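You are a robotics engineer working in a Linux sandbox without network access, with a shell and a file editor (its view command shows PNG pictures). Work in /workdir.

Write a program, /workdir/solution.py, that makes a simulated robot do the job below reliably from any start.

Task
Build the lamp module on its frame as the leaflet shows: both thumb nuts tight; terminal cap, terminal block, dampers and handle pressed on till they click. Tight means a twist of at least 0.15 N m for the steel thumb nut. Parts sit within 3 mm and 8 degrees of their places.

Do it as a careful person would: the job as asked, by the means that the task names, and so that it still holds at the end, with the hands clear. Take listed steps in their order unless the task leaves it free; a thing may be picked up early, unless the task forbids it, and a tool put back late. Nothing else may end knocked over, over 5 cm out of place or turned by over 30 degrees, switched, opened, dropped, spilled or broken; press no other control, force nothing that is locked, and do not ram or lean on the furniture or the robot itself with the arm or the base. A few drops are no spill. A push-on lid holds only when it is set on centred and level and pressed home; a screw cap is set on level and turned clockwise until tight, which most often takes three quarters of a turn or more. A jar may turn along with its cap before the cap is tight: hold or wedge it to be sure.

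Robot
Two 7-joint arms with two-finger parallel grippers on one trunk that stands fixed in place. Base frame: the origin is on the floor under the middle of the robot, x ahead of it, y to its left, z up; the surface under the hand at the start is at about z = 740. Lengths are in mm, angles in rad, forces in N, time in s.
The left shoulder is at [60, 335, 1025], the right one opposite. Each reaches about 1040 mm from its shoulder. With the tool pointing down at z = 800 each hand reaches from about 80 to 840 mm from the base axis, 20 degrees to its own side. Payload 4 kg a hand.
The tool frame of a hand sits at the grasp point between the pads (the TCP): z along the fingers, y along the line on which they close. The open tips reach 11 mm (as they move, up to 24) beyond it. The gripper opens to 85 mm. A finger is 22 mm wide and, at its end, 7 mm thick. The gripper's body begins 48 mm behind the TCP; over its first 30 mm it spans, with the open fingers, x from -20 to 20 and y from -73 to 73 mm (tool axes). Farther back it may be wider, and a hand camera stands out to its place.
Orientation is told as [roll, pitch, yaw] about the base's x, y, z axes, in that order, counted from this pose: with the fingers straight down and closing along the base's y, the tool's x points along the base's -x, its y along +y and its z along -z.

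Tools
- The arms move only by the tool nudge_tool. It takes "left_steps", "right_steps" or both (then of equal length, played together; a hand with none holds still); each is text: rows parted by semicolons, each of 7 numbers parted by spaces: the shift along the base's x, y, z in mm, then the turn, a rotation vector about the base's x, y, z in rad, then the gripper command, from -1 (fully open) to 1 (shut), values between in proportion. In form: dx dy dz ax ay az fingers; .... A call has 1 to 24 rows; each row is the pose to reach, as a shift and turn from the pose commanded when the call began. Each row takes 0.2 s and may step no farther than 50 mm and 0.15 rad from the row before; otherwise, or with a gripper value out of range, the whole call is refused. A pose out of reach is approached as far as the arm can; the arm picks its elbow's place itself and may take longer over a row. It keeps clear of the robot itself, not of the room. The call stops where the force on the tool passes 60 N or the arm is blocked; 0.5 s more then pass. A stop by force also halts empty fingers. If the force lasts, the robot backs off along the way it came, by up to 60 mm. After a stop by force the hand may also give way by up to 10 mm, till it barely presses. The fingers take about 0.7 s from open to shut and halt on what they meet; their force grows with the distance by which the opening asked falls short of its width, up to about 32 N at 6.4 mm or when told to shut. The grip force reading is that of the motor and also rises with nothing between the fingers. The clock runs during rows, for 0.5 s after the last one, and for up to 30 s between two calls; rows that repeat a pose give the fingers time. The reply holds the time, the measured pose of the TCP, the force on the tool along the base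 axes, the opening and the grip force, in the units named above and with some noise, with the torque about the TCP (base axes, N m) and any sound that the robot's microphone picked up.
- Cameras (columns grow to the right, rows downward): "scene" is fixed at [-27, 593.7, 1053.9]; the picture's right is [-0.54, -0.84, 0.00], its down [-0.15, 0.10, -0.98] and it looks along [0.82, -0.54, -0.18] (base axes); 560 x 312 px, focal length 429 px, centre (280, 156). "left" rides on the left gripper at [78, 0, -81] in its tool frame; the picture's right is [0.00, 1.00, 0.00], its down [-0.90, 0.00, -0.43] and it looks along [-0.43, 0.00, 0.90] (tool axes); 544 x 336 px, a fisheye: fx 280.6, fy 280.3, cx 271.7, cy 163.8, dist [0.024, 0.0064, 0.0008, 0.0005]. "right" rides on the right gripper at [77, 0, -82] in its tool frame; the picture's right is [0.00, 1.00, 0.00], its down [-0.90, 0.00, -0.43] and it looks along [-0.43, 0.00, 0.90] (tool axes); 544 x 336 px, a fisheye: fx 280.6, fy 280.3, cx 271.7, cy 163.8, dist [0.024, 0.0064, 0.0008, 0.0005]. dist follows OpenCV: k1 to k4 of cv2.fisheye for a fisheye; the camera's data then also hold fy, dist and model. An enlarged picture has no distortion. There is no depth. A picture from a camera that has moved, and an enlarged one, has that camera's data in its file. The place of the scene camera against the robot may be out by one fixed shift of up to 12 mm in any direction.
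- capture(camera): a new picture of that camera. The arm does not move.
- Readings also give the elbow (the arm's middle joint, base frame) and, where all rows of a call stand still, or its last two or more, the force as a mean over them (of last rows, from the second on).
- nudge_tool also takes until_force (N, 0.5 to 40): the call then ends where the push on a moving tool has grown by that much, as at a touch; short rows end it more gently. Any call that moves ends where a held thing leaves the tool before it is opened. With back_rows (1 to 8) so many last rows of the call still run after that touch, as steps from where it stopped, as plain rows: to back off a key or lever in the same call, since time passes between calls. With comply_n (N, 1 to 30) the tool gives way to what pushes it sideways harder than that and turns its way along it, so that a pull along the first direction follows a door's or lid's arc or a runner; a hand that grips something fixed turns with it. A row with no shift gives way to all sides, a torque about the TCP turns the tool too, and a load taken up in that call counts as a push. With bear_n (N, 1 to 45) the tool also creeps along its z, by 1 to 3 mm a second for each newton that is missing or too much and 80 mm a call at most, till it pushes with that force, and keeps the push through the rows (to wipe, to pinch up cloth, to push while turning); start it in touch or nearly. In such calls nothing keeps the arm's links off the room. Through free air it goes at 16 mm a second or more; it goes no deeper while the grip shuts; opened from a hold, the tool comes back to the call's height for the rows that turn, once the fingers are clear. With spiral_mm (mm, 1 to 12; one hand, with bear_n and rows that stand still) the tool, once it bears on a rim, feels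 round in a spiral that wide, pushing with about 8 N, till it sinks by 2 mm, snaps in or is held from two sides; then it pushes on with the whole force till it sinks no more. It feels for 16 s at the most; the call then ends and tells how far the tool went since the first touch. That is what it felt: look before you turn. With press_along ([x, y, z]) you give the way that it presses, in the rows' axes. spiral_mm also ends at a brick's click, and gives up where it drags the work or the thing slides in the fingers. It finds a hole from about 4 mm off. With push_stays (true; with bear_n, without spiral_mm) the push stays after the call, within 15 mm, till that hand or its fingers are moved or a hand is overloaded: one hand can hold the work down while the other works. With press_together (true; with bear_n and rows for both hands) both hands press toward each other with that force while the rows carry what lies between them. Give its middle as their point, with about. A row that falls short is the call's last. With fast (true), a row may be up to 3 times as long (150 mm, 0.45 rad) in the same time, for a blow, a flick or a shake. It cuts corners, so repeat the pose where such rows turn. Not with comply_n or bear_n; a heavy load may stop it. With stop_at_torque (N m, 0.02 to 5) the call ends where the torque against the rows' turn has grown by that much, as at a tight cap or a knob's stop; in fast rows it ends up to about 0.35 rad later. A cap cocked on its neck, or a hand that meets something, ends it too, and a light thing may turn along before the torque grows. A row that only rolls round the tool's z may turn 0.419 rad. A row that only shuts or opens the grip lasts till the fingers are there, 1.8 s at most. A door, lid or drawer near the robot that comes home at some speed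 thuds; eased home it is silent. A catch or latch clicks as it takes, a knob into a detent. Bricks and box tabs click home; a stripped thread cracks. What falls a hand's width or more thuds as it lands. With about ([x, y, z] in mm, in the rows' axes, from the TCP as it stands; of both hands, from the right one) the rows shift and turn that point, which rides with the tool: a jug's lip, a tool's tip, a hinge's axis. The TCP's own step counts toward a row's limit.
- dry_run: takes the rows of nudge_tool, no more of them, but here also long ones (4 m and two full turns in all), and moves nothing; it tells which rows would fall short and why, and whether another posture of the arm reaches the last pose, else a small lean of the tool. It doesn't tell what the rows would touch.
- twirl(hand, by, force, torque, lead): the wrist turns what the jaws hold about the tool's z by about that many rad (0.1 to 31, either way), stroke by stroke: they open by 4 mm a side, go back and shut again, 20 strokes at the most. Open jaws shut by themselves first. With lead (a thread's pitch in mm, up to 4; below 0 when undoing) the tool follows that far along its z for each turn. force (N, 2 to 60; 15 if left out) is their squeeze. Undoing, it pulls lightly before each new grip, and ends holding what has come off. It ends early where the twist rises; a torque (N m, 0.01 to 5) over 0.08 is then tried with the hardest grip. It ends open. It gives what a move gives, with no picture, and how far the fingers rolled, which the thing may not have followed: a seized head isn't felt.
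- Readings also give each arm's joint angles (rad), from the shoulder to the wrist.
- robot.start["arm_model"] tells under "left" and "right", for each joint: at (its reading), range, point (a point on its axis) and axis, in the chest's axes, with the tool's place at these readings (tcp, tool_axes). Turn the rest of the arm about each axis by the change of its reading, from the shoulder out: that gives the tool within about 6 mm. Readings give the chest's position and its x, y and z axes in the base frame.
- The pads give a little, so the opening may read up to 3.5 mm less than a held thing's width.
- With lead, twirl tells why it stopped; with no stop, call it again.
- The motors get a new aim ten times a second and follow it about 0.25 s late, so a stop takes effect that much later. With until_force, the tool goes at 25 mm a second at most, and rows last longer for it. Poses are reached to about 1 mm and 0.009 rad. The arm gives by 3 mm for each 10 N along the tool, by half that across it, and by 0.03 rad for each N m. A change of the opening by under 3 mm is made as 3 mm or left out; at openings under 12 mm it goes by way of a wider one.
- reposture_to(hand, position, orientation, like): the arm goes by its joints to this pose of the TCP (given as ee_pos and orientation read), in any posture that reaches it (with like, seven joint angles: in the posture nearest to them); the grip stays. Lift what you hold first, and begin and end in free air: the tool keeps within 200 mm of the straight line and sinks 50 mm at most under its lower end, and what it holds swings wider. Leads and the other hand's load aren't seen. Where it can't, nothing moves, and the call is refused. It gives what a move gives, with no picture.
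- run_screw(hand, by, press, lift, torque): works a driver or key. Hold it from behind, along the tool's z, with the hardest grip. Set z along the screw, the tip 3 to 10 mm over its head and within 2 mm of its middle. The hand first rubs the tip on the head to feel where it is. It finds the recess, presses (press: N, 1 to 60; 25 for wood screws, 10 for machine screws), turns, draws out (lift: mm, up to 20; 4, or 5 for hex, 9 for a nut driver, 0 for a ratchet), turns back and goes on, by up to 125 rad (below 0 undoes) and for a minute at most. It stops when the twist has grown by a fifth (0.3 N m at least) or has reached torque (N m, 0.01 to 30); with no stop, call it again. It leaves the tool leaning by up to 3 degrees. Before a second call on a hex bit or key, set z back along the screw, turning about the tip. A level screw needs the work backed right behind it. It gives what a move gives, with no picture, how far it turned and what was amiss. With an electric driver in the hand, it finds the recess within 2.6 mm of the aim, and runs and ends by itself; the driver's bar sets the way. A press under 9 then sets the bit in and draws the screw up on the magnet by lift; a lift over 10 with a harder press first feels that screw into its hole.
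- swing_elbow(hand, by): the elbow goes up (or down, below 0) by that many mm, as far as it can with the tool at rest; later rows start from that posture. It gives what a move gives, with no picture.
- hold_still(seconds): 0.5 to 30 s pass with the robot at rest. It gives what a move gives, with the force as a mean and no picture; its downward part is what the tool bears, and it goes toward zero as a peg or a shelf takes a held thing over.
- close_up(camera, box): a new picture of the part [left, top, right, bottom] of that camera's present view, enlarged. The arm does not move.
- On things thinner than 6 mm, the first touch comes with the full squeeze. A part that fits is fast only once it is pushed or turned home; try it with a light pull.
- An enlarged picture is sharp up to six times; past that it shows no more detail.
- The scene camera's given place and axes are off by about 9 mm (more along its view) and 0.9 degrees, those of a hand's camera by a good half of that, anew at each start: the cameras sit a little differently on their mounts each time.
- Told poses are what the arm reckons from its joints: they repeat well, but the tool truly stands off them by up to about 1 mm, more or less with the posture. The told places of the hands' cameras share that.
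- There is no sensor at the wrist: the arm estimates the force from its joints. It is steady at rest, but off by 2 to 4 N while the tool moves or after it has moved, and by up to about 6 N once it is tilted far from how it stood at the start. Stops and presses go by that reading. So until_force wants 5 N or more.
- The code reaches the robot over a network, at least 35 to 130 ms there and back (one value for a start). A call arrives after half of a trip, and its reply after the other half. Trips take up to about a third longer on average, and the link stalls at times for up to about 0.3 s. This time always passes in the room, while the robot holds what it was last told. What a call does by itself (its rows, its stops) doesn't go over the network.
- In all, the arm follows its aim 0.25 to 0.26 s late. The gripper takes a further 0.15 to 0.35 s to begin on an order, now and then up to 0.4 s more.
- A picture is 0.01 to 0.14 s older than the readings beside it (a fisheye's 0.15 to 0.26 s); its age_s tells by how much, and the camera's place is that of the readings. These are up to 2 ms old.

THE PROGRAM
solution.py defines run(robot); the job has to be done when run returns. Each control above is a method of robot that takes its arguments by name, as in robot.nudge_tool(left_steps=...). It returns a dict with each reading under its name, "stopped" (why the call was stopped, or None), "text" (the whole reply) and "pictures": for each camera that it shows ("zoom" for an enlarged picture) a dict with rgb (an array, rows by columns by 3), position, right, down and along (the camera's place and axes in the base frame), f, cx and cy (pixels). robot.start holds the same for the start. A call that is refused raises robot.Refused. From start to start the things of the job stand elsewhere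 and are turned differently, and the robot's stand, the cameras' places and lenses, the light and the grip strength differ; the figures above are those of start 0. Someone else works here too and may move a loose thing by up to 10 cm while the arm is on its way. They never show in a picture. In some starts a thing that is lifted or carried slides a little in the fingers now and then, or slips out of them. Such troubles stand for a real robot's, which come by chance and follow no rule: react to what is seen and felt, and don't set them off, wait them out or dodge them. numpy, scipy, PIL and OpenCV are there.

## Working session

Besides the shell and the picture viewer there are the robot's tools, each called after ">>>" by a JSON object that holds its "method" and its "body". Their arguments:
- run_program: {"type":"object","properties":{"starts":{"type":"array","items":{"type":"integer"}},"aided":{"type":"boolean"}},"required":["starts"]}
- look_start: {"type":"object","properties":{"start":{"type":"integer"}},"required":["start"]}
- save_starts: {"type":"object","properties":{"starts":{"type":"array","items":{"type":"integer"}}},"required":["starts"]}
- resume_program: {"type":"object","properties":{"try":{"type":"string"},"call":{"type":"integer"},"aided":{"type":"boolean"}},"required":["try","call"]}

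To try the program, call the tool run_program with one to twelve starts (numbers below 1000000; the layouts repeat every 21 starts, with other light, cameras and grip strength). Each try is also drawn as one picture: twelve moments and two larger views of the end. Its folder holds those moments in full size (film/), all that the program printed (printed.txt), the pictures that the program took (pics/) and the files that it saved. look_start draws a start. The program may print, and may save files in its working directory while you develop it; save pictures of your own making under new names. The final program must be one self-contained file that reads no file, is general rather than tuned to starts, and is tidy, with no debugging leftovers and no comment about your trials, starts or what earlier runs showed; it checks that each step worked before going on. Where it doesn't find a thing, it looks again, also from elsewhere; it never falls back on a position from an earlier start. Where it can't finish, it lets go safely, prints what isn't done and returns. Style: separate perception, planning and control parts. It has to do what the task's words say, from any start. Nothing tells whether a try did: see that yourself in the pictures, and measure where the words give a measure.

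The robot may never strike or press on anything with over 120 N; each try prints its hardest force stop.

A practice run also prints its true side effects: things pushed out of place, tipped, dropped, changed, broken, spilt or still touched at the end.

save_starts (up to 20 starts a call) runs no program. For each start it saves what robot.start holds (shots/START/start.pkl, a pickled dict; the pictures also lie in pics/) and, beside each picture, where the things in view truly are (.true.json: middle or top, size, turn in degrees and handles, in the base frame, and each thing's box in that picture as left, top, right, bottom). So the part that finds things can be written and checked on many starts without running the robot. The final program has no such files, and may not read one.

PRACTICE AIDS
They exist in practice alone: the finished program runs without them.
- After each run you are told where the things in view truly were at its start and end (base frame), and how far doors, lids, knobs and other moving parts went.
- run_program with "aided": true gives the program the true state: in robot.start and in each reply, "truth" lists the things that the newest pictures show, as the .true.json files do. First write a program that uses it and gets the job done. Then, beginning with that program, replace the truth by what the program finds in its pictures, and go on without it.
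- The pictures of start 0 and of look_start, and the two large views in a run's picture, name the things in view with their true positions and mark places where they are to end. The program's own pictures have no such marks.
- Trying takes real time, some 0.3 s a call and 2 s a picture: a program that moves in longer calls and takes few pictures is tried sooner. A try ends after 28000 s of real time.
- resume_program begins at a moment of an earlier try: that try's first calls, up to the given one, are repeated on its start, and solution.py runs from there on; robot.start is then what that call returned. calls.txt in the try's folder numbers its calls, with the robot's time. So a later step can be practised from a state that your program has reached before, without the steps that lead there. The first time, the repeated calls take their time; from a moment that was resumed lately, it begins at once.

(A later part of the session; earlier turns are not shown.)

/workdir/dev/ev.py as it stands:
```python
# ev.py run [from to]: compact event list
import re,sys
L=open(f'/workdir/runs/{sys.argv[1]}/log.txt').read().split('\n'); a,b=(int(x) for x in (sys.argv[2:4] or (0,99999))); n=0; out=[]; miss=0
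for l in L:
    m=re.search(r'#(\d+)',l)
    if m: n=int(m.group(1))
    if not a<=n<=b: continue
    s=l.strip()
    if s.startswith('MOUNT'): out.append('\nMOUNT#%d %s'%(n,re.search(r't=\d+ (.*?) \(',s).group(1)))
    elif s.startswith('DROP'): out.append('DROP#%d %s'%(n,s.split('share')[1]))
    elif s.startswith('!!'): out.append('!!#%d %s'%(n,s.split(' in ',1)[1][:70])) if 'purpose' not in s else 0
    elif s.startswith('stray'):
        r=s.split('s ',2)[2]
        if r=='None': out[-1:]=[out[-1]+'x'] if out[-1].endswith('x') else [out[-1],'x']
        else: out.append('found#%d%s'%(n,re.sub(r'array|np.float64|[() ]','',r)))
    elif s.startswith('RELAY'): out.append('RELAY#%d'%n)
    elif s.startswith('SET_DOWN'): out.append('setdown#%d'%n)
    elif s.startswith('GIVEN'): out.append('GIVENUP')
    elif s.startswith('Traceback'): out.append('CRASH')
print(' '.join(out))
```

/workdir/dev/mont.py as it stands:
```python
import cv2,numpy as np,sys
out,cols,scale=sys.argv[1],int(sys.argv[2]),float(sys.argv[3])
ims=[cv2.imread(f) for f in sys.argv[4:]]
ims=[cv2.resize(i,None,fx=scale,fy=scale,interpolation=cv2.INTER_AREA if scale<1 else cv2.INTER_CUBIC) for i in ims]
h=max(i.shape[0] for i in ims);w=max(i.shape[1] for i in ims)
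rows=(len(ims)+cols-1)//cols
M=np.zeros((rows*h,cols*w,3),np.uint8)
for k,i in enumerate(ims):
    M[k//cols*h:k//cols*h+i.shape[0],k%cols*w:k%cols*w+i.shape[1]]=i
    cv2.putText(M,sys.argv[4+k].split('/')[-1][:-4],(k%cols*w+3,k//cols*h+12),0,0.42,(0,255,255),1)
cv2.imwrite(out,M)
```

```bash
cd /workdir && python3 dev/sum.py 018_ | sed -E 's/![a-z]+#[0-9]+\([^)]*\)//g' | tr -s ' ' | cut -c1-220; awk '/MOUNT.*air duct/{f=1} /MOUNT.*block/{f=0} f' runs/021_start54/log.txt | grep -E "GRIP|fit@.* duct|load|until_force|DROP|IN_SEAT" | sed -E 's/\[.stopped.*//; s/ T=.*gap/ gap/' | cut -c1-170 | head -70
```

```text
22 scre:RETRY#184++ plat:RETRY#234 p23 duct:RETRY#693 bloc:RETRY#729 p17 card#766 slid[-1.1 0.3 0.02] p15 p14 p12
23 cap#506 slid[-0.8 -0.2 0.08] p27 p17 card#628 slid[0.3 10.9 -0.02] damp#656 slid[-0.2 -3.9 0.01] damp:RETRY#732++ p18 p27 p14
25 p18 p14 damp:RETRY#597 p15 p3 hand#683 slid[-0.3 3.1 0.00] p18
26 scre:RETRY#157 p18 
27 scre:RETRY#182++ p13 bloc:RETRY#543+++ p22 p27 p21 p15
28 glas:RETRY#97 
30 p19 p29 p22 p14 p15
31 scre:RETRY#235 
32 p27 duct:RETRY#687++++ p18 p30 p18 p27
33 scre:RETRY#184 plat#203 slid[1.0 0.2 0.01] p24 duct:RETRY#573 bloc:RETRY#608+ p24 card#653 slid[-0.5 -0.5 0.03] p15 p18 p19
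34 p13 p17 card#595 slid[-0.3 -1.6 0.01] p20 damp:RETRY#686++++ damp:RETRY#794+ p16 p19
35 scre:RETRY#152++ p20 p21 p28 p14 p15
  GRIP #644 t=934 air duct(774.71 -251.75 747.93 | 0.000 -0.000 0.035) plan[right w44 tip[ 0. -8. 13.] lean0.00 c2.3]
      fit@649 duct (775.04 -251.87 747.79 | -0.000 -0.003 0.028) d=[ 0.33 -0.12 -0.14] turn=[ 0.003 -0.    -0.007] s=0.75
      fit@654 duct (775.13 -251.81 747.75 | -0.000 -0.008 0.025) d=[ 0.11  0.06 -0.04] turn=[ 0.005 -0.002 -0.003] s=0.77
    load #654 (7.72 0.11 35.11 | -0.006 -0.003 2.317)
DROP #656 air duct share 0.00 at [ 776. -252.  825.]
  GRIP #762 t=1086 air duct(764.37 -254.18 755.50 | 0.782 0.583 2.084) plan[right w44 tip[ 0.   0.  31.5] lean1.31 c2.5]
      fit@767 duct (764.82 -254.27 755.19 | 0.781 0.584 -1.057) d=[ 0.44 -0.09 -0.32] turn=[ 0.001 -0.001  0.001] s=0.64
      fit@772 duct (764.98 -254.50 755.60 | 0.783 0.581 -1.055) d=[-0.11  0.15  0.36] turn=[ 0.001  0.002 -0.002] s=0.67
    load #772 (-30.73 -0.08 14.08 | 0.966 0.002 1.573)
      fit@777 duct (639.28 -268.34 853.22 | -0.865 0.502 1.043) d=[-0.35  0.2   0.15] turn=[ 0.001 -0.003 -0.001] s=0.76
      fit@777 duct (639.23 -268.31 853.30 | -0.865 0.502 1.043) d=[-0.4   0.23  0.23] turn=[ 0.002 -0.001 -0.001] s=0.78
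    load #777 (-30.31 -0.09 14.04 | 0.965 0.003 1.571)
      #780 t=1136.0 r nudge {'until_force': 6} pos=[616.8, -254.7, 767.0] yaw=-0.524 F=[-1.7, 0.3, 2.0] gap=44.1 
      #781 t=1137.6 r nudge {'until_force': 6} pos=[616.8, -254.6, 767.0] yaw=-0.524 F=[-1.8, -0.4, 2.0] gap=44.1 
  GRIP #802 t=1177 air duct(639.10 -267.73 745.50 | -0.867 0.499 -2.093) plan[right w44 tip[-0.   5.  10.5] lean-0.79 c6.3]
      fit@807 duct (638.99 -267.59 745.05 | -0.866 0.501 -2.095) d=[-0.11  0.14 -0.45] turn=[-0.    -0.    -0.002] s=0.75
      fit@812 duct (639.03 -267.56 744.79 | -0.865 0.501 -2.096) d=[-0.03 -0.09 -0.25] turn=[0.012 0.02  0.002] s=0.66
    load #812 (3.47 0.09 33.64 | -0.691 0.002 1.565)
      fit@817 duct (624.71 -260.47 840.98 | -0.005 0.004 -0.001) d=[-0.05 -0.1  -0.18] turn=[-0.003 -0.001  0.001] s=0.63
      fit@817 duct (624.92 -261.35 840.87 | -0.006 0.043 0.004) d=[ 0.16 -0.98 -0.28] turn=[-0.041 -0.002  0.005] s=0.70
    load #817 (2.96 0.25 34.52 | -0.660 0.000 1.576)
      #820 t=1217.6 r nudge {'until_force': 6} pos=[625.4, -239.9, 767.8] yaw=-1.576 F=[-0.7, 0.0, 2.2] gap=44.1 
      #821 t=1219.1 r nudge {'until_force': 6} pos=[625.5, -239.8, 767.7] yaw=-1.578 F=[-0.6, -0.1, 2.2] gap=44.1 
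  GRIP #842 t=1257 air duct(625.13 -258.39 740.00 | 0.000 0.000 -0.008) plan[right w44 tip[ 0. -8. 13.] lean0.00 c1.5]
      fit@848 duct (625.51 -258.66 739.77 | -0.001 -0.003 -0.008) d=[ 0.38 -0.27 -0.23] turn=[ 0.003 -0.001  0.   ] s=0.72
      fit@853 duct (625.68 -258.95 739.77 | -0.001 -0.002 -0.006) d=[ 0.26 -0.28 -0.  ] turn=[-0.001 -0.004 -0.003] s=0.75
    load #853 (7.75 0.26 35.57 | -0.002 -0.004 -2.467)
      fit@857 duct (655.86 -2.18 840.47 | -0.005 0.006 -0.162) d=[-0.16  0.29  0.01] turn=[-0.001  0.002  0.   ] s=0.85
      fit@857 duct (655.86 -2.19 840.47 | -0.005 0.006 -0.162) d=[-0.16  0.28  0.  ] turn=[-0.002  0.002  0.   ] s=0.85
    load #857 (8.01 0.06 35.56 | -0.000 -0.003 -1.836)
      fit@862 duct (656.87 -1.12 758.88 | 0.018 0.040 -0.168) d=[-0.62 -1.24 -0.22] turn=[-0.039  0.019 -0.007] s=0.50
      fit@862 duct (657.06 -0.90 759.68 | 0.017 0.058 -0.165) d=[-0.43 -1.02  0.57] turn=[-0.057  0.019 -0.004] s=0.51
    load #862 (6.69 -0.36 35.78 | 0.041 0.011 2.063)
      #865 t=1299.4 r nudge {'until_force': 8} pos=[655.9, -7.9, 789.0] yaw=-1.712 F=[-1.4, -1.3, -0.3] gap=44.1 
      fit@868 duct (657.27 -0.21 758.89 | -0.004 0.023 -0.156) d=[ 0.13 -0.84 -0.13] turn=[-0.026 -0.002  0.001] s=0.47
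      fit@868 duct (657.25 0.02 759.56 | -0.002 0.033 -0.156) d=[ 0.11 -0.6   0.53] turn=[-0.037 -0.     0.   ] s=0.47
    load #868 (5.88 -0.11 35.88 | 0.067 0.004 1.688)
      #873 t=1312.0 r nudge {'until_force': 8} pos=[656.1, -8.0, 789.1] yaw=-1.719 F=[-2.3, -0.7, 0.0] gap=44.1 
      fit@876 duct (656.42 0.97 758.51 | -0.006 -0.005 -0.156) d=[0.01 0.14 0.07] turn=[ 0.003 -0.001 -0.   ] s=0.41
      fit@876 duct (656.28 0.23 759.28 | 0.002 0.043 -0.157) d=[-0.12 -0.6   0.84] turn=[-0.044  0.006 -0.001] s=0.46
    load #876 (6.02 -0.12 35.82 | 0.064 0.003 1.663)
      #881 t=1324.7 r nudge {'until_force': 8} pos=[656.1, -8.2, 789.0] yaw=-1.717 F=[-2.3, -1.0, 1.1] gap=44.1 
      fit@884 duct (656.82 0.10 758.66 | 0.001 0.019 -0.157) d=[-0.08 -0.69 -0.06] turn=[-0.022  0.004 -0.001] s=0.45
      fit@884 duct (656.86 0.34 759.44 | 0.001 0.031 -0.157) d=[-0.04 -0.46  0.72] turn=[-0.035  0.005 -0.001] s=0.47
    load #884 (5.32 -0.09 35.83 | 0.086 0.004 1.655)
      #888 t=1335.2 r nudge {'until_force': 8} pos=[655.6, -9.1, 788.5] yaw=-1.719 F=[-3.2, -1.7, 1.5] gap=44.1 
      fit@891 duct (657.38 -0.07 758.66 | -0.003 -0.002 -0.152) d=[0.03 0.19 0.13] turn=[ 0.003 -0.001 -0.001] s=0.46
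      fit@891 duct (657.41 0.06 759.07 | -0.003 0.004 -0.152) d=[0.06 0.32 0.54] turn=[-0.003 -0.001 -0.001] s=0.47
    load #891 (5.52 -0.09 35.72 | 0.083 0.004 1.646)
      #896 t=1347.9 r nudge {'until_force': 8} pos=[656.2, -8.3, 789.1] yaw=-1.721 F=[-1.6, -1.5, -0.1] gap=44.1 
      fit@899 duct (657.19 0.03 758.93 | 0.005 -0.008 -0.157) d=[ 0.06  0.04 -0.05] turn=[ 0.006  0.008 -0.004] s=0.47
      fit@899 duct (657.10 -0.45 759.70 | 0.003 0.032 -0.151) d=[-0.03 -0.44  0.71] turn=[-0.034  0.006  0.001] s=0.43
    load #899 (5.57 -0.04 35.78 | 0.078 0.012 1.857)
      #902 t=1356.4 r nudge {'until_force': 8} pos=[654.9, -9.1, 787.9] yaw=-1.714 F=[-2.7, -4.0, 2.3] gap=44.1 
      fit@905 duct (656.37 1.83 758.81 | 0.012 0.003 -0.150) d=[-0.28 -0.38  0.02] turn=[-0.004  0.012  0.006] s=0.39
      fit@905 duct (656.32 1.21 760.67 | 0.009 0.069 -0.155) d=[-0.34 -1.    1.88] turn=[-0.07   0.009  0.002] s=0.46
    load #905 (4.68 -0.21 33.82 | 0.148 0.011 1.705)
      #910 t=1369.8 r nudge {'until_force': 8} pos=[654.6, -10.6, 782.1] yaw=-1.723 F=[-2.6, -2.8, 0.8] gap=44.1 
      fit@913 duct (656.95 1.84 758.70 | -0.008 -0.010 -0.146) d=[0.11 0.24 0.  ] turn=[ 0.002 -0.005  0.001] s=0.43
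      fit@913 duct (657.25 3.41 756.28 | -0.015 -0.119 -0.145) d=[ 0.41  1.81 -2.42] turn=[ 0.112 -0.012  0.003] s=0.46
    load #913 (4.93 -0.14 33.86 | 0.145 0.007 1.652)
      #918 t=1382.4 r nudge {'until_force': 8} pos=[654.0, -2.7, 789.3] yaw=-1.717 F=[-0.9, -1.8, 0.3] gap=44.1 
      fit@921 duct (655.43 5.24 758.45 | -0.002 -0.003 -0.154) d=[ 0.02  0.13 -0.05] turn=[-0.002  0.     0.004] s=0.48
      fit@921 duct (655.44 5.53 757.72 | -0.006 -0.031 -0.158) d=[ 0.03  0.42 -0.78] turn=[ 0.026 -0.004  0.001] s=0.46
    load #921 (5.05 -0.14 33.93 | 0.147 0.007 1.658)
      #924 t=1390.4 r nudge {'until_force': 8} pos=[654.7, -5.0, 788.8] yaw=-1.717 F=[-2.1, -1.0, 1.1] gap=44.1 
      fit@927 duct (655.79 5.33 758.85 | -0.006 -0.021 -0.152) d=[0.12 0.56 0.07] turn=[ 0.018 -0.004  0.003] s=0.47
      fit@927 duct (655.97 6.18 758.05 | -0.016 -0.070 -0.152) d=[ 0.31  1.41 -0.73] turn=[ 0.068 -0.015  0.003] s=0.49
    load #927 (5.63 -0.10 33.95 | 0.128 0.005 1.647)
      #932 t=1402.2 r nudge {'until_force': 8} pos=[654.8, -3.6, 789.5] yaw=-1.726 F=[-2.8, -2.2, 2.0] gap=44.1 
```

```bash
cd /workdir && R=runs/021_start54; python3 dev/mont.py /tmp/m.png 3 0.9 $R/o0853_duct.jpg $R/o0857_duct.jpg $R/o0862_duct.jpg $R/o0868_duct.jpg $R/o0899_duct.jpg $R/o0921_duct.jpg
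```

```text
(no output)
```

View /tmp/m.png

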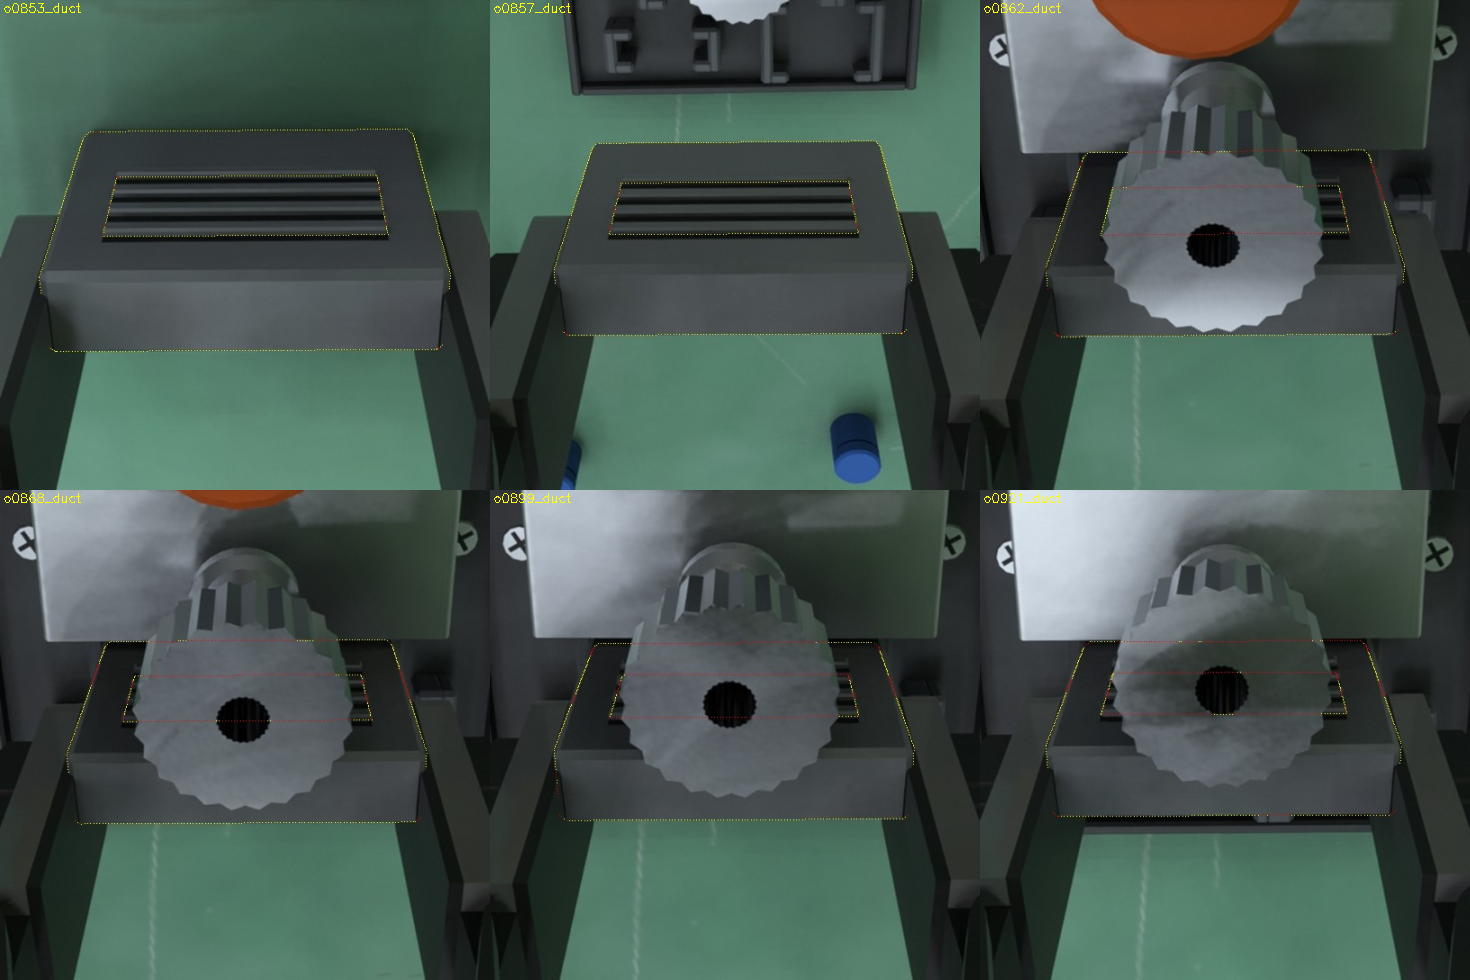

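```bash
cd /workdir && python3 dev/ev.py 021_start54 1200 2000 | cut -c1-400;  awk '/MOUNT.*damper/{f=1} /MOUNT.*handle/{f=0} f' runs/021_start54/log.txt | grep -E "MOUNT|GRIP|fit@.* damper|until_force|DROP|IN_SEAT|press|!!|heard" | sed -E 's/\[.stopped.*//; s/ T=.*gap/ gap/' | cut -c1-170 | tail -42; cat dev/g10.py dev/dims.py
```

```text
found#1224[656.5,-94.,742.5],90.0 
MOUNT#1224 hour counter card RELAY#1224 setdown#1240 found#1265[520.,-19.7,754.],0.0 
MOUNT#1303 damper 
MOUNT#1350 damper !!#1355 grip: the damper is not where it was found#1457[714.,-115.7,748.],0.0 
MOUNT#1457 damper DROP#1468  -1.00 at [ 714. -116.  762.] found#1573[713.5,-114.,748.],0.0 
MOUNT#1573 damper !!#1620 mount: the damper is not down in its seat 
MOUNT#1653 damper 
MOUNT#1678 handle DROP#1691  0.72 at [642.  65. 859.] xx found#1830[606.,138.9,746.],90.0 
MOUNT#1830 handle RELAY#1830 setdown#1847 found#1872[549.9,174.3,759.6],0.0
      fit@1332 damper (642.29 119.02 747.67 | 0.003 -0.003 -1.723) d=[ 0.56 -0.23  0.33] turn=[0.005 0.003 0.   ] s=0.81
  IN_SEAT #1332 damper (0.14 0.59 1.90 | 0.005 0.004 0.000)
      #1340 t=2018.5 l nudge {'until_force': 6} pos=[640.3, 125.9, 787.7] yaw=1.829 F=[0.5, -0.1, 1.8] gap=0.0 
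      #1345 t=2025.3 l nudge {} pos=[639.6, 126.2, 786.2] yaw=1.832 F=[0.0, 1.1, 29.4] gap=0.0 ['heard: snap']
    press -1,-0,6 0,-1,12 -1,-0,17 -1,0,21 -0,1,28* 0,0,-1
      fit@1350 damper (642.03 118.87 746.47 | 0.002 -0.001 -1.724) d=[ 0.23 -0.19 -1.06] turn=[0.003 0.002 0.   ] s=0.80
  IN_SEAT #1350 damper (0.15 0.26 0.84 | 0.003 0.002 0.000)
MOUNT #1350 t=2031 damper (-54.00 31.00 6.00 | 0.000 0.000 0.000)
  GRIP #1350 t=2031 damper(664.76 -168.10 740.05 | -0.000 -0.000 0.000) plan[right w15 tip[-6.   0.   7.5] lean0.18 c4.9]
      fit@1355 damper (664.23 -168.54 740.05 | 0.000 -0.000 -3.142) d=[-0.52 -0.45  0.  ] turn=[ 0.  0. -0.] s=0.01
!! TROUBLE #1355 in grip: the damper is not where it was
MOUNT #1457 t=2167 damper (-54.00 31.00 6.00 | 0.000 0.000 0.000)
  GRIP #1457 t=2167 damper(714.04 -115.70 740.00 | 0.000 0.000 0.310) plan[right w15 tip[-6.   0.   7.5] lean0.18 c4.9]
      fit@1462 damper (714.14 -115.85 739.98 | 0.000 -0.000 -2.831) d=[ 0.09 -0.15 -0.02] turn=[ 0.  0. -0.] s=0.86
      fit@1467 damper (714.18 -115.75 739.96 | 0.002 0.003 -2.831) d=[ 0.02  0.18 -0.02] turn=[-0.002  0.003  0.   ] s=0.74
DROP #1468 damper share -1.00 at [ 714. -116.  762.]
!! TROUBLE #1471 in insert: dropped on purpose
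MOUNT #1573 t=2315 damper (-54.00 31.00 6.00 | 0.000 0.000 0.000)
  GRIP #1573 t=2315 damper(713.46 -113.97 740.00 | 0.000 0.000 -1.022) plan[right w15 tip[-6.   0.   7.5] lean0.18 c4.9]
      fit@1578 damper (713.58 -113.83 740.04 | 0.000 -0.000 2.905) d=[0.13 0.15 0.04] turn=[0. 0. 0.] s=0.85
      fit@1583 damper (713.39 -113.91 740.01 | 0.004 -0.002 2.906) d=[-0.26 -0.37 -0.03] turn=[-0.     0.005 -0.   ] s=0.75
      fit@1587 damper (705.36 114.26 839.31 | -0.050 -0.042 -2.513) d=[-0.02  0.26 -0.03] turn=[ 0.005  0.006 -0.001] s=0.48
      fit@1587 damper (705.16 114.46 839.25 | -0.054 -0.041 -2.513) d=[-0.21  0.46 -0.09] turn=[ 0.003  0.001 -0.001] s=0.76
      fit@1592 damper (703.99 110.44 758.31 | -0.012 -0.004 -2.506) d=[ 0.03 -0.01  0.04] turn=[-0.003 -0.003 -0.   ] s=0.73
      fit@1592 damper (704.09 110.50 758.54 | -0.011 -0.004 -2.506) d=[0.12 0.04 0.27] turn=[-0.003 -0.002 -0.   ] s=0.72
      #1594 t=2350.5 r nudge {'until_force': 8} pos=[704.5, 111.0, 778.9] yaw=-2.504 F=[-1.1, -0.6, -0.2] gap=14.8 
      fit@1599 damper (703.57 109.98 747.90 | 0.000 0.000 -1.720) d=[0.03 0.11 0.63] turn=[ 0.     0.001 -0.   ] s=0.83
  IN_SEAT #1599 damper (-0.12 0.02 1.92 | 0.000 0.001 0.000)
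      #1607 t=2370.9 r nudge {'until_force': 6} pos=[707.1, 113.1, 789.5] yaw=-2.62 F=[-0.9, -1.4, 0.3] gap=0.0 
      #1616 t=2383.7 r nudge {} pos=[706.3, 113.0, 788.4] yaw=-2.613 F=[-2.8, -1.8, 3.3] gap=0.0 ['heard: snap', 'stops so far: 1', 'stopped in row 4 (right hand): the ar
    press -0,-0,4 -1,-0,8 1,0,12 -1,0,17 1,1,20 1,0,24 -0,-1,30 -1,-1,34 -2,-0,3*
      fit@1620 damper (703.43 110.25 749.53 | -0.002 -0.004 -1.723) d=[-0.23  0.19  1.69] turn=[ 0.004 -0.002  0.   ] s=0.54
  IN_SEAT #1620 damper (-0.15 -0.26 3.62 | 0.004 -0.002 -0.000)
!! TROUBLE #1620 in mount: the damper is not down in its seat
MOUNT #1653 t=2426 damper (-54.00 31.00 6.00 | 0.000 0.000 0.000)
      fit@1657 damper (703.39 110.12 747.06 | -0.004 -0.001 -1.724) d=[-0.13 -0.2  -2.53] turn=[ 0.001 -0.004  0.   ] s=0.82
  IN_SEAT #1657 damper (0.21 -0.10 1.08 | 0.002 -0.004 -0.000)
      #1662 t=2441.1 l nudge {'until_force': 10} pos=[708.1, 117.2, 791.6] yaw=1.047 F=[1.2, 0.1, -0.2] gap=0.0 ['stops so far: 1']
      #1665 t=2447.8 l nudge {'until_force': 6} pos=[707.9, 117.5, 786.7] yaw=1.047 F=[0.6, 0.5, 1.2] gap=0.0 ['stops so far: 1', "stopped in row 11 (left hand): the forc
    press 0,-0,6 0,-0,10 -1,-1,15 -0,-0,21 1,-0,26 -2,1,32 -1,0,36 -1,1,43 -2,0,2
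      fit@1678 damper (703.45 109.14 746.58 | -0.001 -0.002 -1.725) d=[-0.17 -0.22 -0.3 ] turn=[ 0.003 -0.002  0.   ] s=0.80
  IN_SEAT #1678 damper (0.24 -0.14 0.79 | 0.003 -0.001 0.000)
exec(open('/workdir/dev/lib.py').read())
src=open('/workdir/dev/dims.py').read(); exec(src[src.index('def fit_dims'):])
def gather(name,short,upright_runs=('018_start22','018_start33')):
    views=[];others=[]
    for run in ('019_start50','019_start56'):
        P=load(f'/tmp/poses_{run}.pkl')
        for t,vs in load(f'/workdir/runs/{run}/drops.pkl')['close']:
            key=(t['name'],tuple(t['centre']))
            if name in t['name'] and key in P:
                for e in vs:
                    v=run_view(run,e); M=inverse(P[key]); v.camera=M@v.camera; v.tool=M@v.tool; views.append(v)
    for run in upright_runs:
        fs=[f for f in run_fits(run) if f['shape']==short]
        for f in ((fs[2],) if short in('duct','card','screen') else (fs[0],fs[2])):
            v=run_view(run,f['views'][0]); M=inverse(f['place']); v.camera=M@v.camera; v.tool=M@v.tool; views.append(v)
    return views
def go(name,short,make,dims):
    views=gather(name,short); print(name,len(views))
    sh,cs,V,dd=fit_dims(make,dims,views,[0,0,0,0],psig=[1e-4]*4,vsig=[.5,.5,.8,.004,.004,.01],reaches=(1.5,1.2,.8,.6,.6,.5,.5),screens=lambda k,c: views[k].screens([]))
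    for v,c in zip(views,cs): v.camera=inverse(c)
    out=[]
    for v in (views[0],views[1],views[-1]):
        im=draw(v,sh,np.eye(4),[],2,1.2); p=v.project(sh.points)*2; a=np.maximum(p.min(0)-15,0).astype(int); b=(p.max(0)+15).astype(int); im=im[a[1]:b[1],a[0]:b[0]]
        z=400/max(im.shape[:2]); out.append(cv2.resize(im,None,fx=z,fy=z,interpolation=cv2.INTER_AREA))
    return out
def plug(r,g,gw,bv,bore,h):
    return dict(solids=[lathe(0,0,[(r,0),(r,g)]),lathe(0,0,[(r,g+gw),(r,h-bv),(r-bv,h)])],marks=[circle(0,0,0,bore,20)[::-1]])
ims=[]
ims+=go('damper','damper',plug,dict(r=(7.46,.2),g=(11.3,.3),gw=(.55,.1),bv=(.8,.3),bore=(3.2,.3),h=(16,.2)))
ims+=go('cap','cap',plug,dict(r=(7.96,.2),g=(9.2,.3),gw=(.6,.1),bv=(.8,.3),bore=(2.7,.3),h=(16,.2)))
def duct(a,b,h,bv,x,z0,z1,p): return dict(solids=[box(-a,a,-b,b,0,h,bv)],marks=[panel(-x,x,s*p,z0,z1) for s in BOTH])
ims+=go('duct','duct',duct,dict(a=(22,.05),p=(5.8,.3),b=(5.5,.1),h=(32,.05),bv=(.85,.2),x=(15,1),z0=(13,1),z1=(26,1)))
def card(h,bv,cx,cy,c0,c1,p,w,z0,z1): return dict(solids=[box(-11,11,-2.5,2.5,0,h,bv),box(-cx,cx,-cy,cy,c0,c1)],marks=[panel(k*p-w,k*p+w,s*2.55,z0,z1) for k in(-1.5,-.5,.5,1.5) for s in BOTH],creases=False)
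ims+=go('card','card',card,dict(h=(28,.2),bv=(.85,.2),cx=(4.5,.5),cy=(3.2,.3),c0=(13.3,.5),c1=(21.9,.5),p=(3.2,.2),w=(1,.2),z0=(1.5,.5),z1=(7.5,.5)))
montage(ims,3)
"""offline: fit named dimensions of a shape + per-view camera corrections"""
import glob,pickle,sys
exec(open('/workdir/src/a_base.py').read()); exec(open('/workdir/src/c_view.py').read())
def load(f): return pickle.load(open(f,'rb'))
def draw(view,shape,cs,screens=(),k=1,crop=False):
    t=Trace(view,shape,cs,screens,0.6,3)
    im=cv2.resize(view.rgb,None,fx=k,fy=k,interpolation=cv2.INTER_CUBIC)
    s=t.support(np.zeros(len(t.pixels)))
    for p,q in zip(t.pixels,s):
        x,y=((p+.5)*k-.5).round().astype(int); im[y,x]=(255,0,0) if q<.4 else (255,255,0)
    if crop and len(s):
        a=np.maximum((t.pixels.min(0)*k-20).astype(int),0);b=(t.pixels.max(0)*k+20).astype(int); im=im[a[1]:b[1],a[0]:b[0]]
    return im
def montage(ims,cols,out='/tmp/m.png'):
    h=max(i.shape[0] for i in ims);w=max(i.shape[1] for i in ims)
    M=np.zeros((-(-len(ims)//cols)*h,cols*w,3),np.uint8)
    for k,i in enumerate(ims): M[k//cols*h:k//cols*h+i.shape[0],k%cols*w:k%cols*w+i.shape[1]]=i
    cv2.imwrite(out,M[:,:,::-1])
def fit_dims(make,dims,views,place,vsig=(.3,.3,.3,.001,.001,.001),psig=(2,2,.3,.03),reaches=(3,2,1.2,.8,.6,.6),mount=None,V0=None,screens=None):
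    """dims: name->(value,sigma). place: x,y,z,yaw. mount: optional sigma of a common mount error"""
    names=list(dims); d0=np.array([dims[n][0] for n in names],float)
    msig=np.full(6,1e-6) if mount is None else mount
    sig=np.r_[[dims[n][1] for n in names],psig,msig,np.tile(vsig,len(views))]; n=len(names)
    x=np.zeros(len(sig))
    if V0 is not None: x[n+10:]=V0.ravel()
    def cs(x,k):
        e=x[n+10+6*k:n+16+6*k]
        return inverse(views[k].camera@pose(x[n+4:n+7],x[n+7:n+10])@pose(e[:3],e[3:]))@upright(*(np.array(place)+x[n:n+4]))
    def pts(x):
        kw=make(**dict(zip(names,d0+x[:n]))); return np.vstack([*kw.get('solids',()),*kw.get('marks',()),*kw.get('hidden',())])
    for reach in reaches:
        sh=Shape(**make(**dict(zip(names,d0+x[:n]))))
        tr=[Trace(v,sh,cs(x,k),screens(k,cs(x,k)) if screens else (),reach,4) for k,v in enumerate(views)]
        J=[np.zeros((len(t.edges),len(x))) for t in tr]
        for i in range(len(x)):
            y=x.copy();y[i]+=1e-3*sig[i]
            P=pts(y) if i<n else sh.points
            for k,t in enumerate(tr):
                if i>=n+10 and (i-n-10)//6!=k: continue
                a,b=P[sh.start[t.edges]],P[sh.end[t.edges]]
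                J[k][:,i]=t.shift(cs(y,k),a+(b-a)*t.fractions[:,None])/1e-3
        c=np.zeros(len(x))
        for share in (.5,.5,.4,.4,.3,.3,.2,.2,.15,.15):
            N=np.eye(len(x));g=-x/sig
            for t,j in zip(tr,J):
                w=max(share*reach*t.scale,1.2); goal,f=t.pull(j@c,w); W=j.T*f/(w*w); N+=W@j; g+=W@goal
            c=np.linalg.solve(N,g)
        x+=c*sig
    sd=np.sqrt(np.diag(np.linalg.inv(N)))*sig
    print(' '.join('%s=%.2f(%.2f)'%(m,d0[i]+x[i],sd[i]) for i,m in enumerate(names)))
    print('place',(np.array(place)+x[n:n+4]).round(3),'mount',x[n+4:n+10].round(4),'support',[round(float(t.support(j@c).mean()),2) if len(j) else 0 for t,j in zip(tr,J)])
    return Shape(**make(**dict(zip(names,d0+x[:n])))),[cs(x,k) for k in range(len(views))],x[n+10:].reshape(-1,6),dict(zip(names,d0+x[:n]))
```

```bash
cd /workdir; grep -E "^#16(1[4-9]|20) " runs/021_start54/all.txt | cut -c1-330; grep -h "stops so far" runs/0[12]*/all.txt | grep -o "stopped in row [0-9]* ([a-z]* hand): the arm[^']*" | sed -E 's/row [0-9]+//' | sort | uniq -c; python3 dev/mont.py /tmp/m.png 3 0.7 runs/021_start54/o1599_damper.jpg runs/021_start54/o1620_damper.jpg runs/021_start54/o1657_damper.jpg
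```

```text
#1614 t=2380.4 r nudge {} pos=[707.0, 113.1, 788.8] yaw=-2.613 F=[-1.1, -2.3, 29.9] T=[-0.1, -0.04, -0.19] gap=0.0 []
#1615 t=2381.8 r nudge {} pos=[706.9, 113.3, 788.5] yaw=-2.613 F=[-1.8, -2.4, 34.2] T=[-0.16, -0.04, -0.23] gap=0.0 []
#1616 t=2383.7 r nudge {} pos=[706.3, 113.0, 788.4] yaw=-2.613 F=[-2.8, -1.8, 3.3] T=[-0.13, -0.14, -0.22] gap=0.0 ['heard: snap', 'stops so far: 1', 'stopped in row 4 (right hand): the arm was blocked; the commanded pose is now the measured one']
#1617 t=2385.9 r nudge {} pos=[707.4, 112.1, 837.8] yaw=-2.613 F=[-1.6, -1.2, -0.4] T=[-0.01, -0.17, -0.2] gap=0.0 ['stops so far: 1']
#1618 t=2386.9 r hold_ {'seconds': 0.5} pos=[706.9, 112.6, 837.1] yaw=-2.613 F=[-1.6, -1.3, -0.3] T=[0.02, -0.14, -0.16] gap=0.0 ['stops so far: 1']
      2 stopped in  (left hand): the arm was blocked; the commanded pose is now the measured one
      1 stopped in  (right hand): the arm was blocked; the commanded pose is now the measured one
```

View /tmp/m.png

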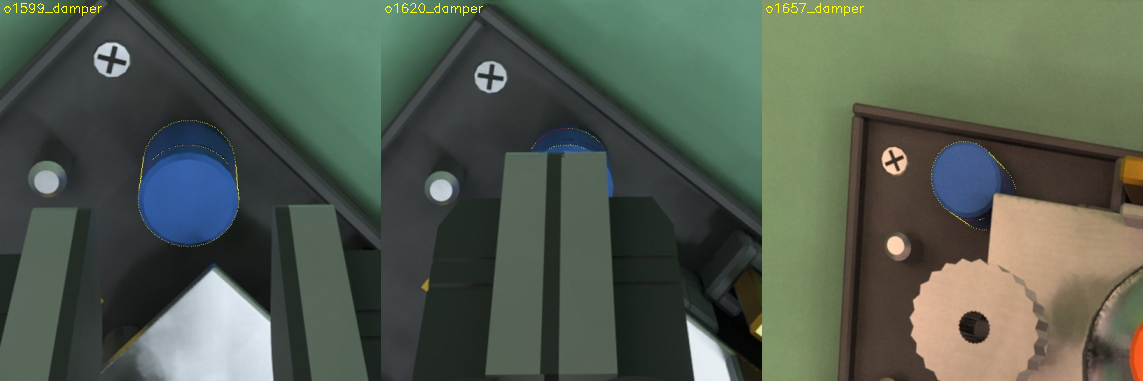

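```bash
cd /workdir; wc -l src/*.py; ls dev; ls runs 2>/dev/null | tail -30; ls
```

```text
   193 src/a_base.py
   117 src/b_models.py
   146 src/b_parts.py
   198 src/c_view.py
    51 src/d_find.py
   206 src/e_recognise.py
   107 src/e_stray.py
    92 src/e_xmeasure.py
   410 src/f_plan.py
   219 src/g_arm.py
   332 src/h_job.py
  2071 total
ba0.py
ba1.py
build.py
cal1.py
calls.sh
devhooks.py
dfing.py
dframe.py
dframe2.py
dims.py
dparts.py
dparts2.py
dv.py
e1.py
e2.py
e3.py
e4.py
e5.py
ev.py
explib.py
g1.py
g10.py
g2.py
g3.py
g4.py
g5.py
g6.py
g7.py
g8.py
g9.py
geo.py
lib.py
log.sh
mk.sh
mkx.sh
mont.py
moves.py
p1.py
p2.py
r1.py
retry.py
s1.py
slides.py
state9.py
sub.py
sum.py
t1.py
tr.py
x1.py
x2.py
x3.py
x4.py
x5.py
016_start36
016_start8
017_start8
018_start22
018_start23
018_start25
018_start26
018_start27
018_start28
018_start30
018_start31
018_start32
018_start33
018_start34
018_start35
019_start42
019_start44
019_start47
019_start50
019_start53
019_start56
020_start43
020_start45
020_start46
021_start48
021_start49
021_start51
021_start52
021_start54
021_start55
dev
pics
runs
shots
solution.py
src
start0
```

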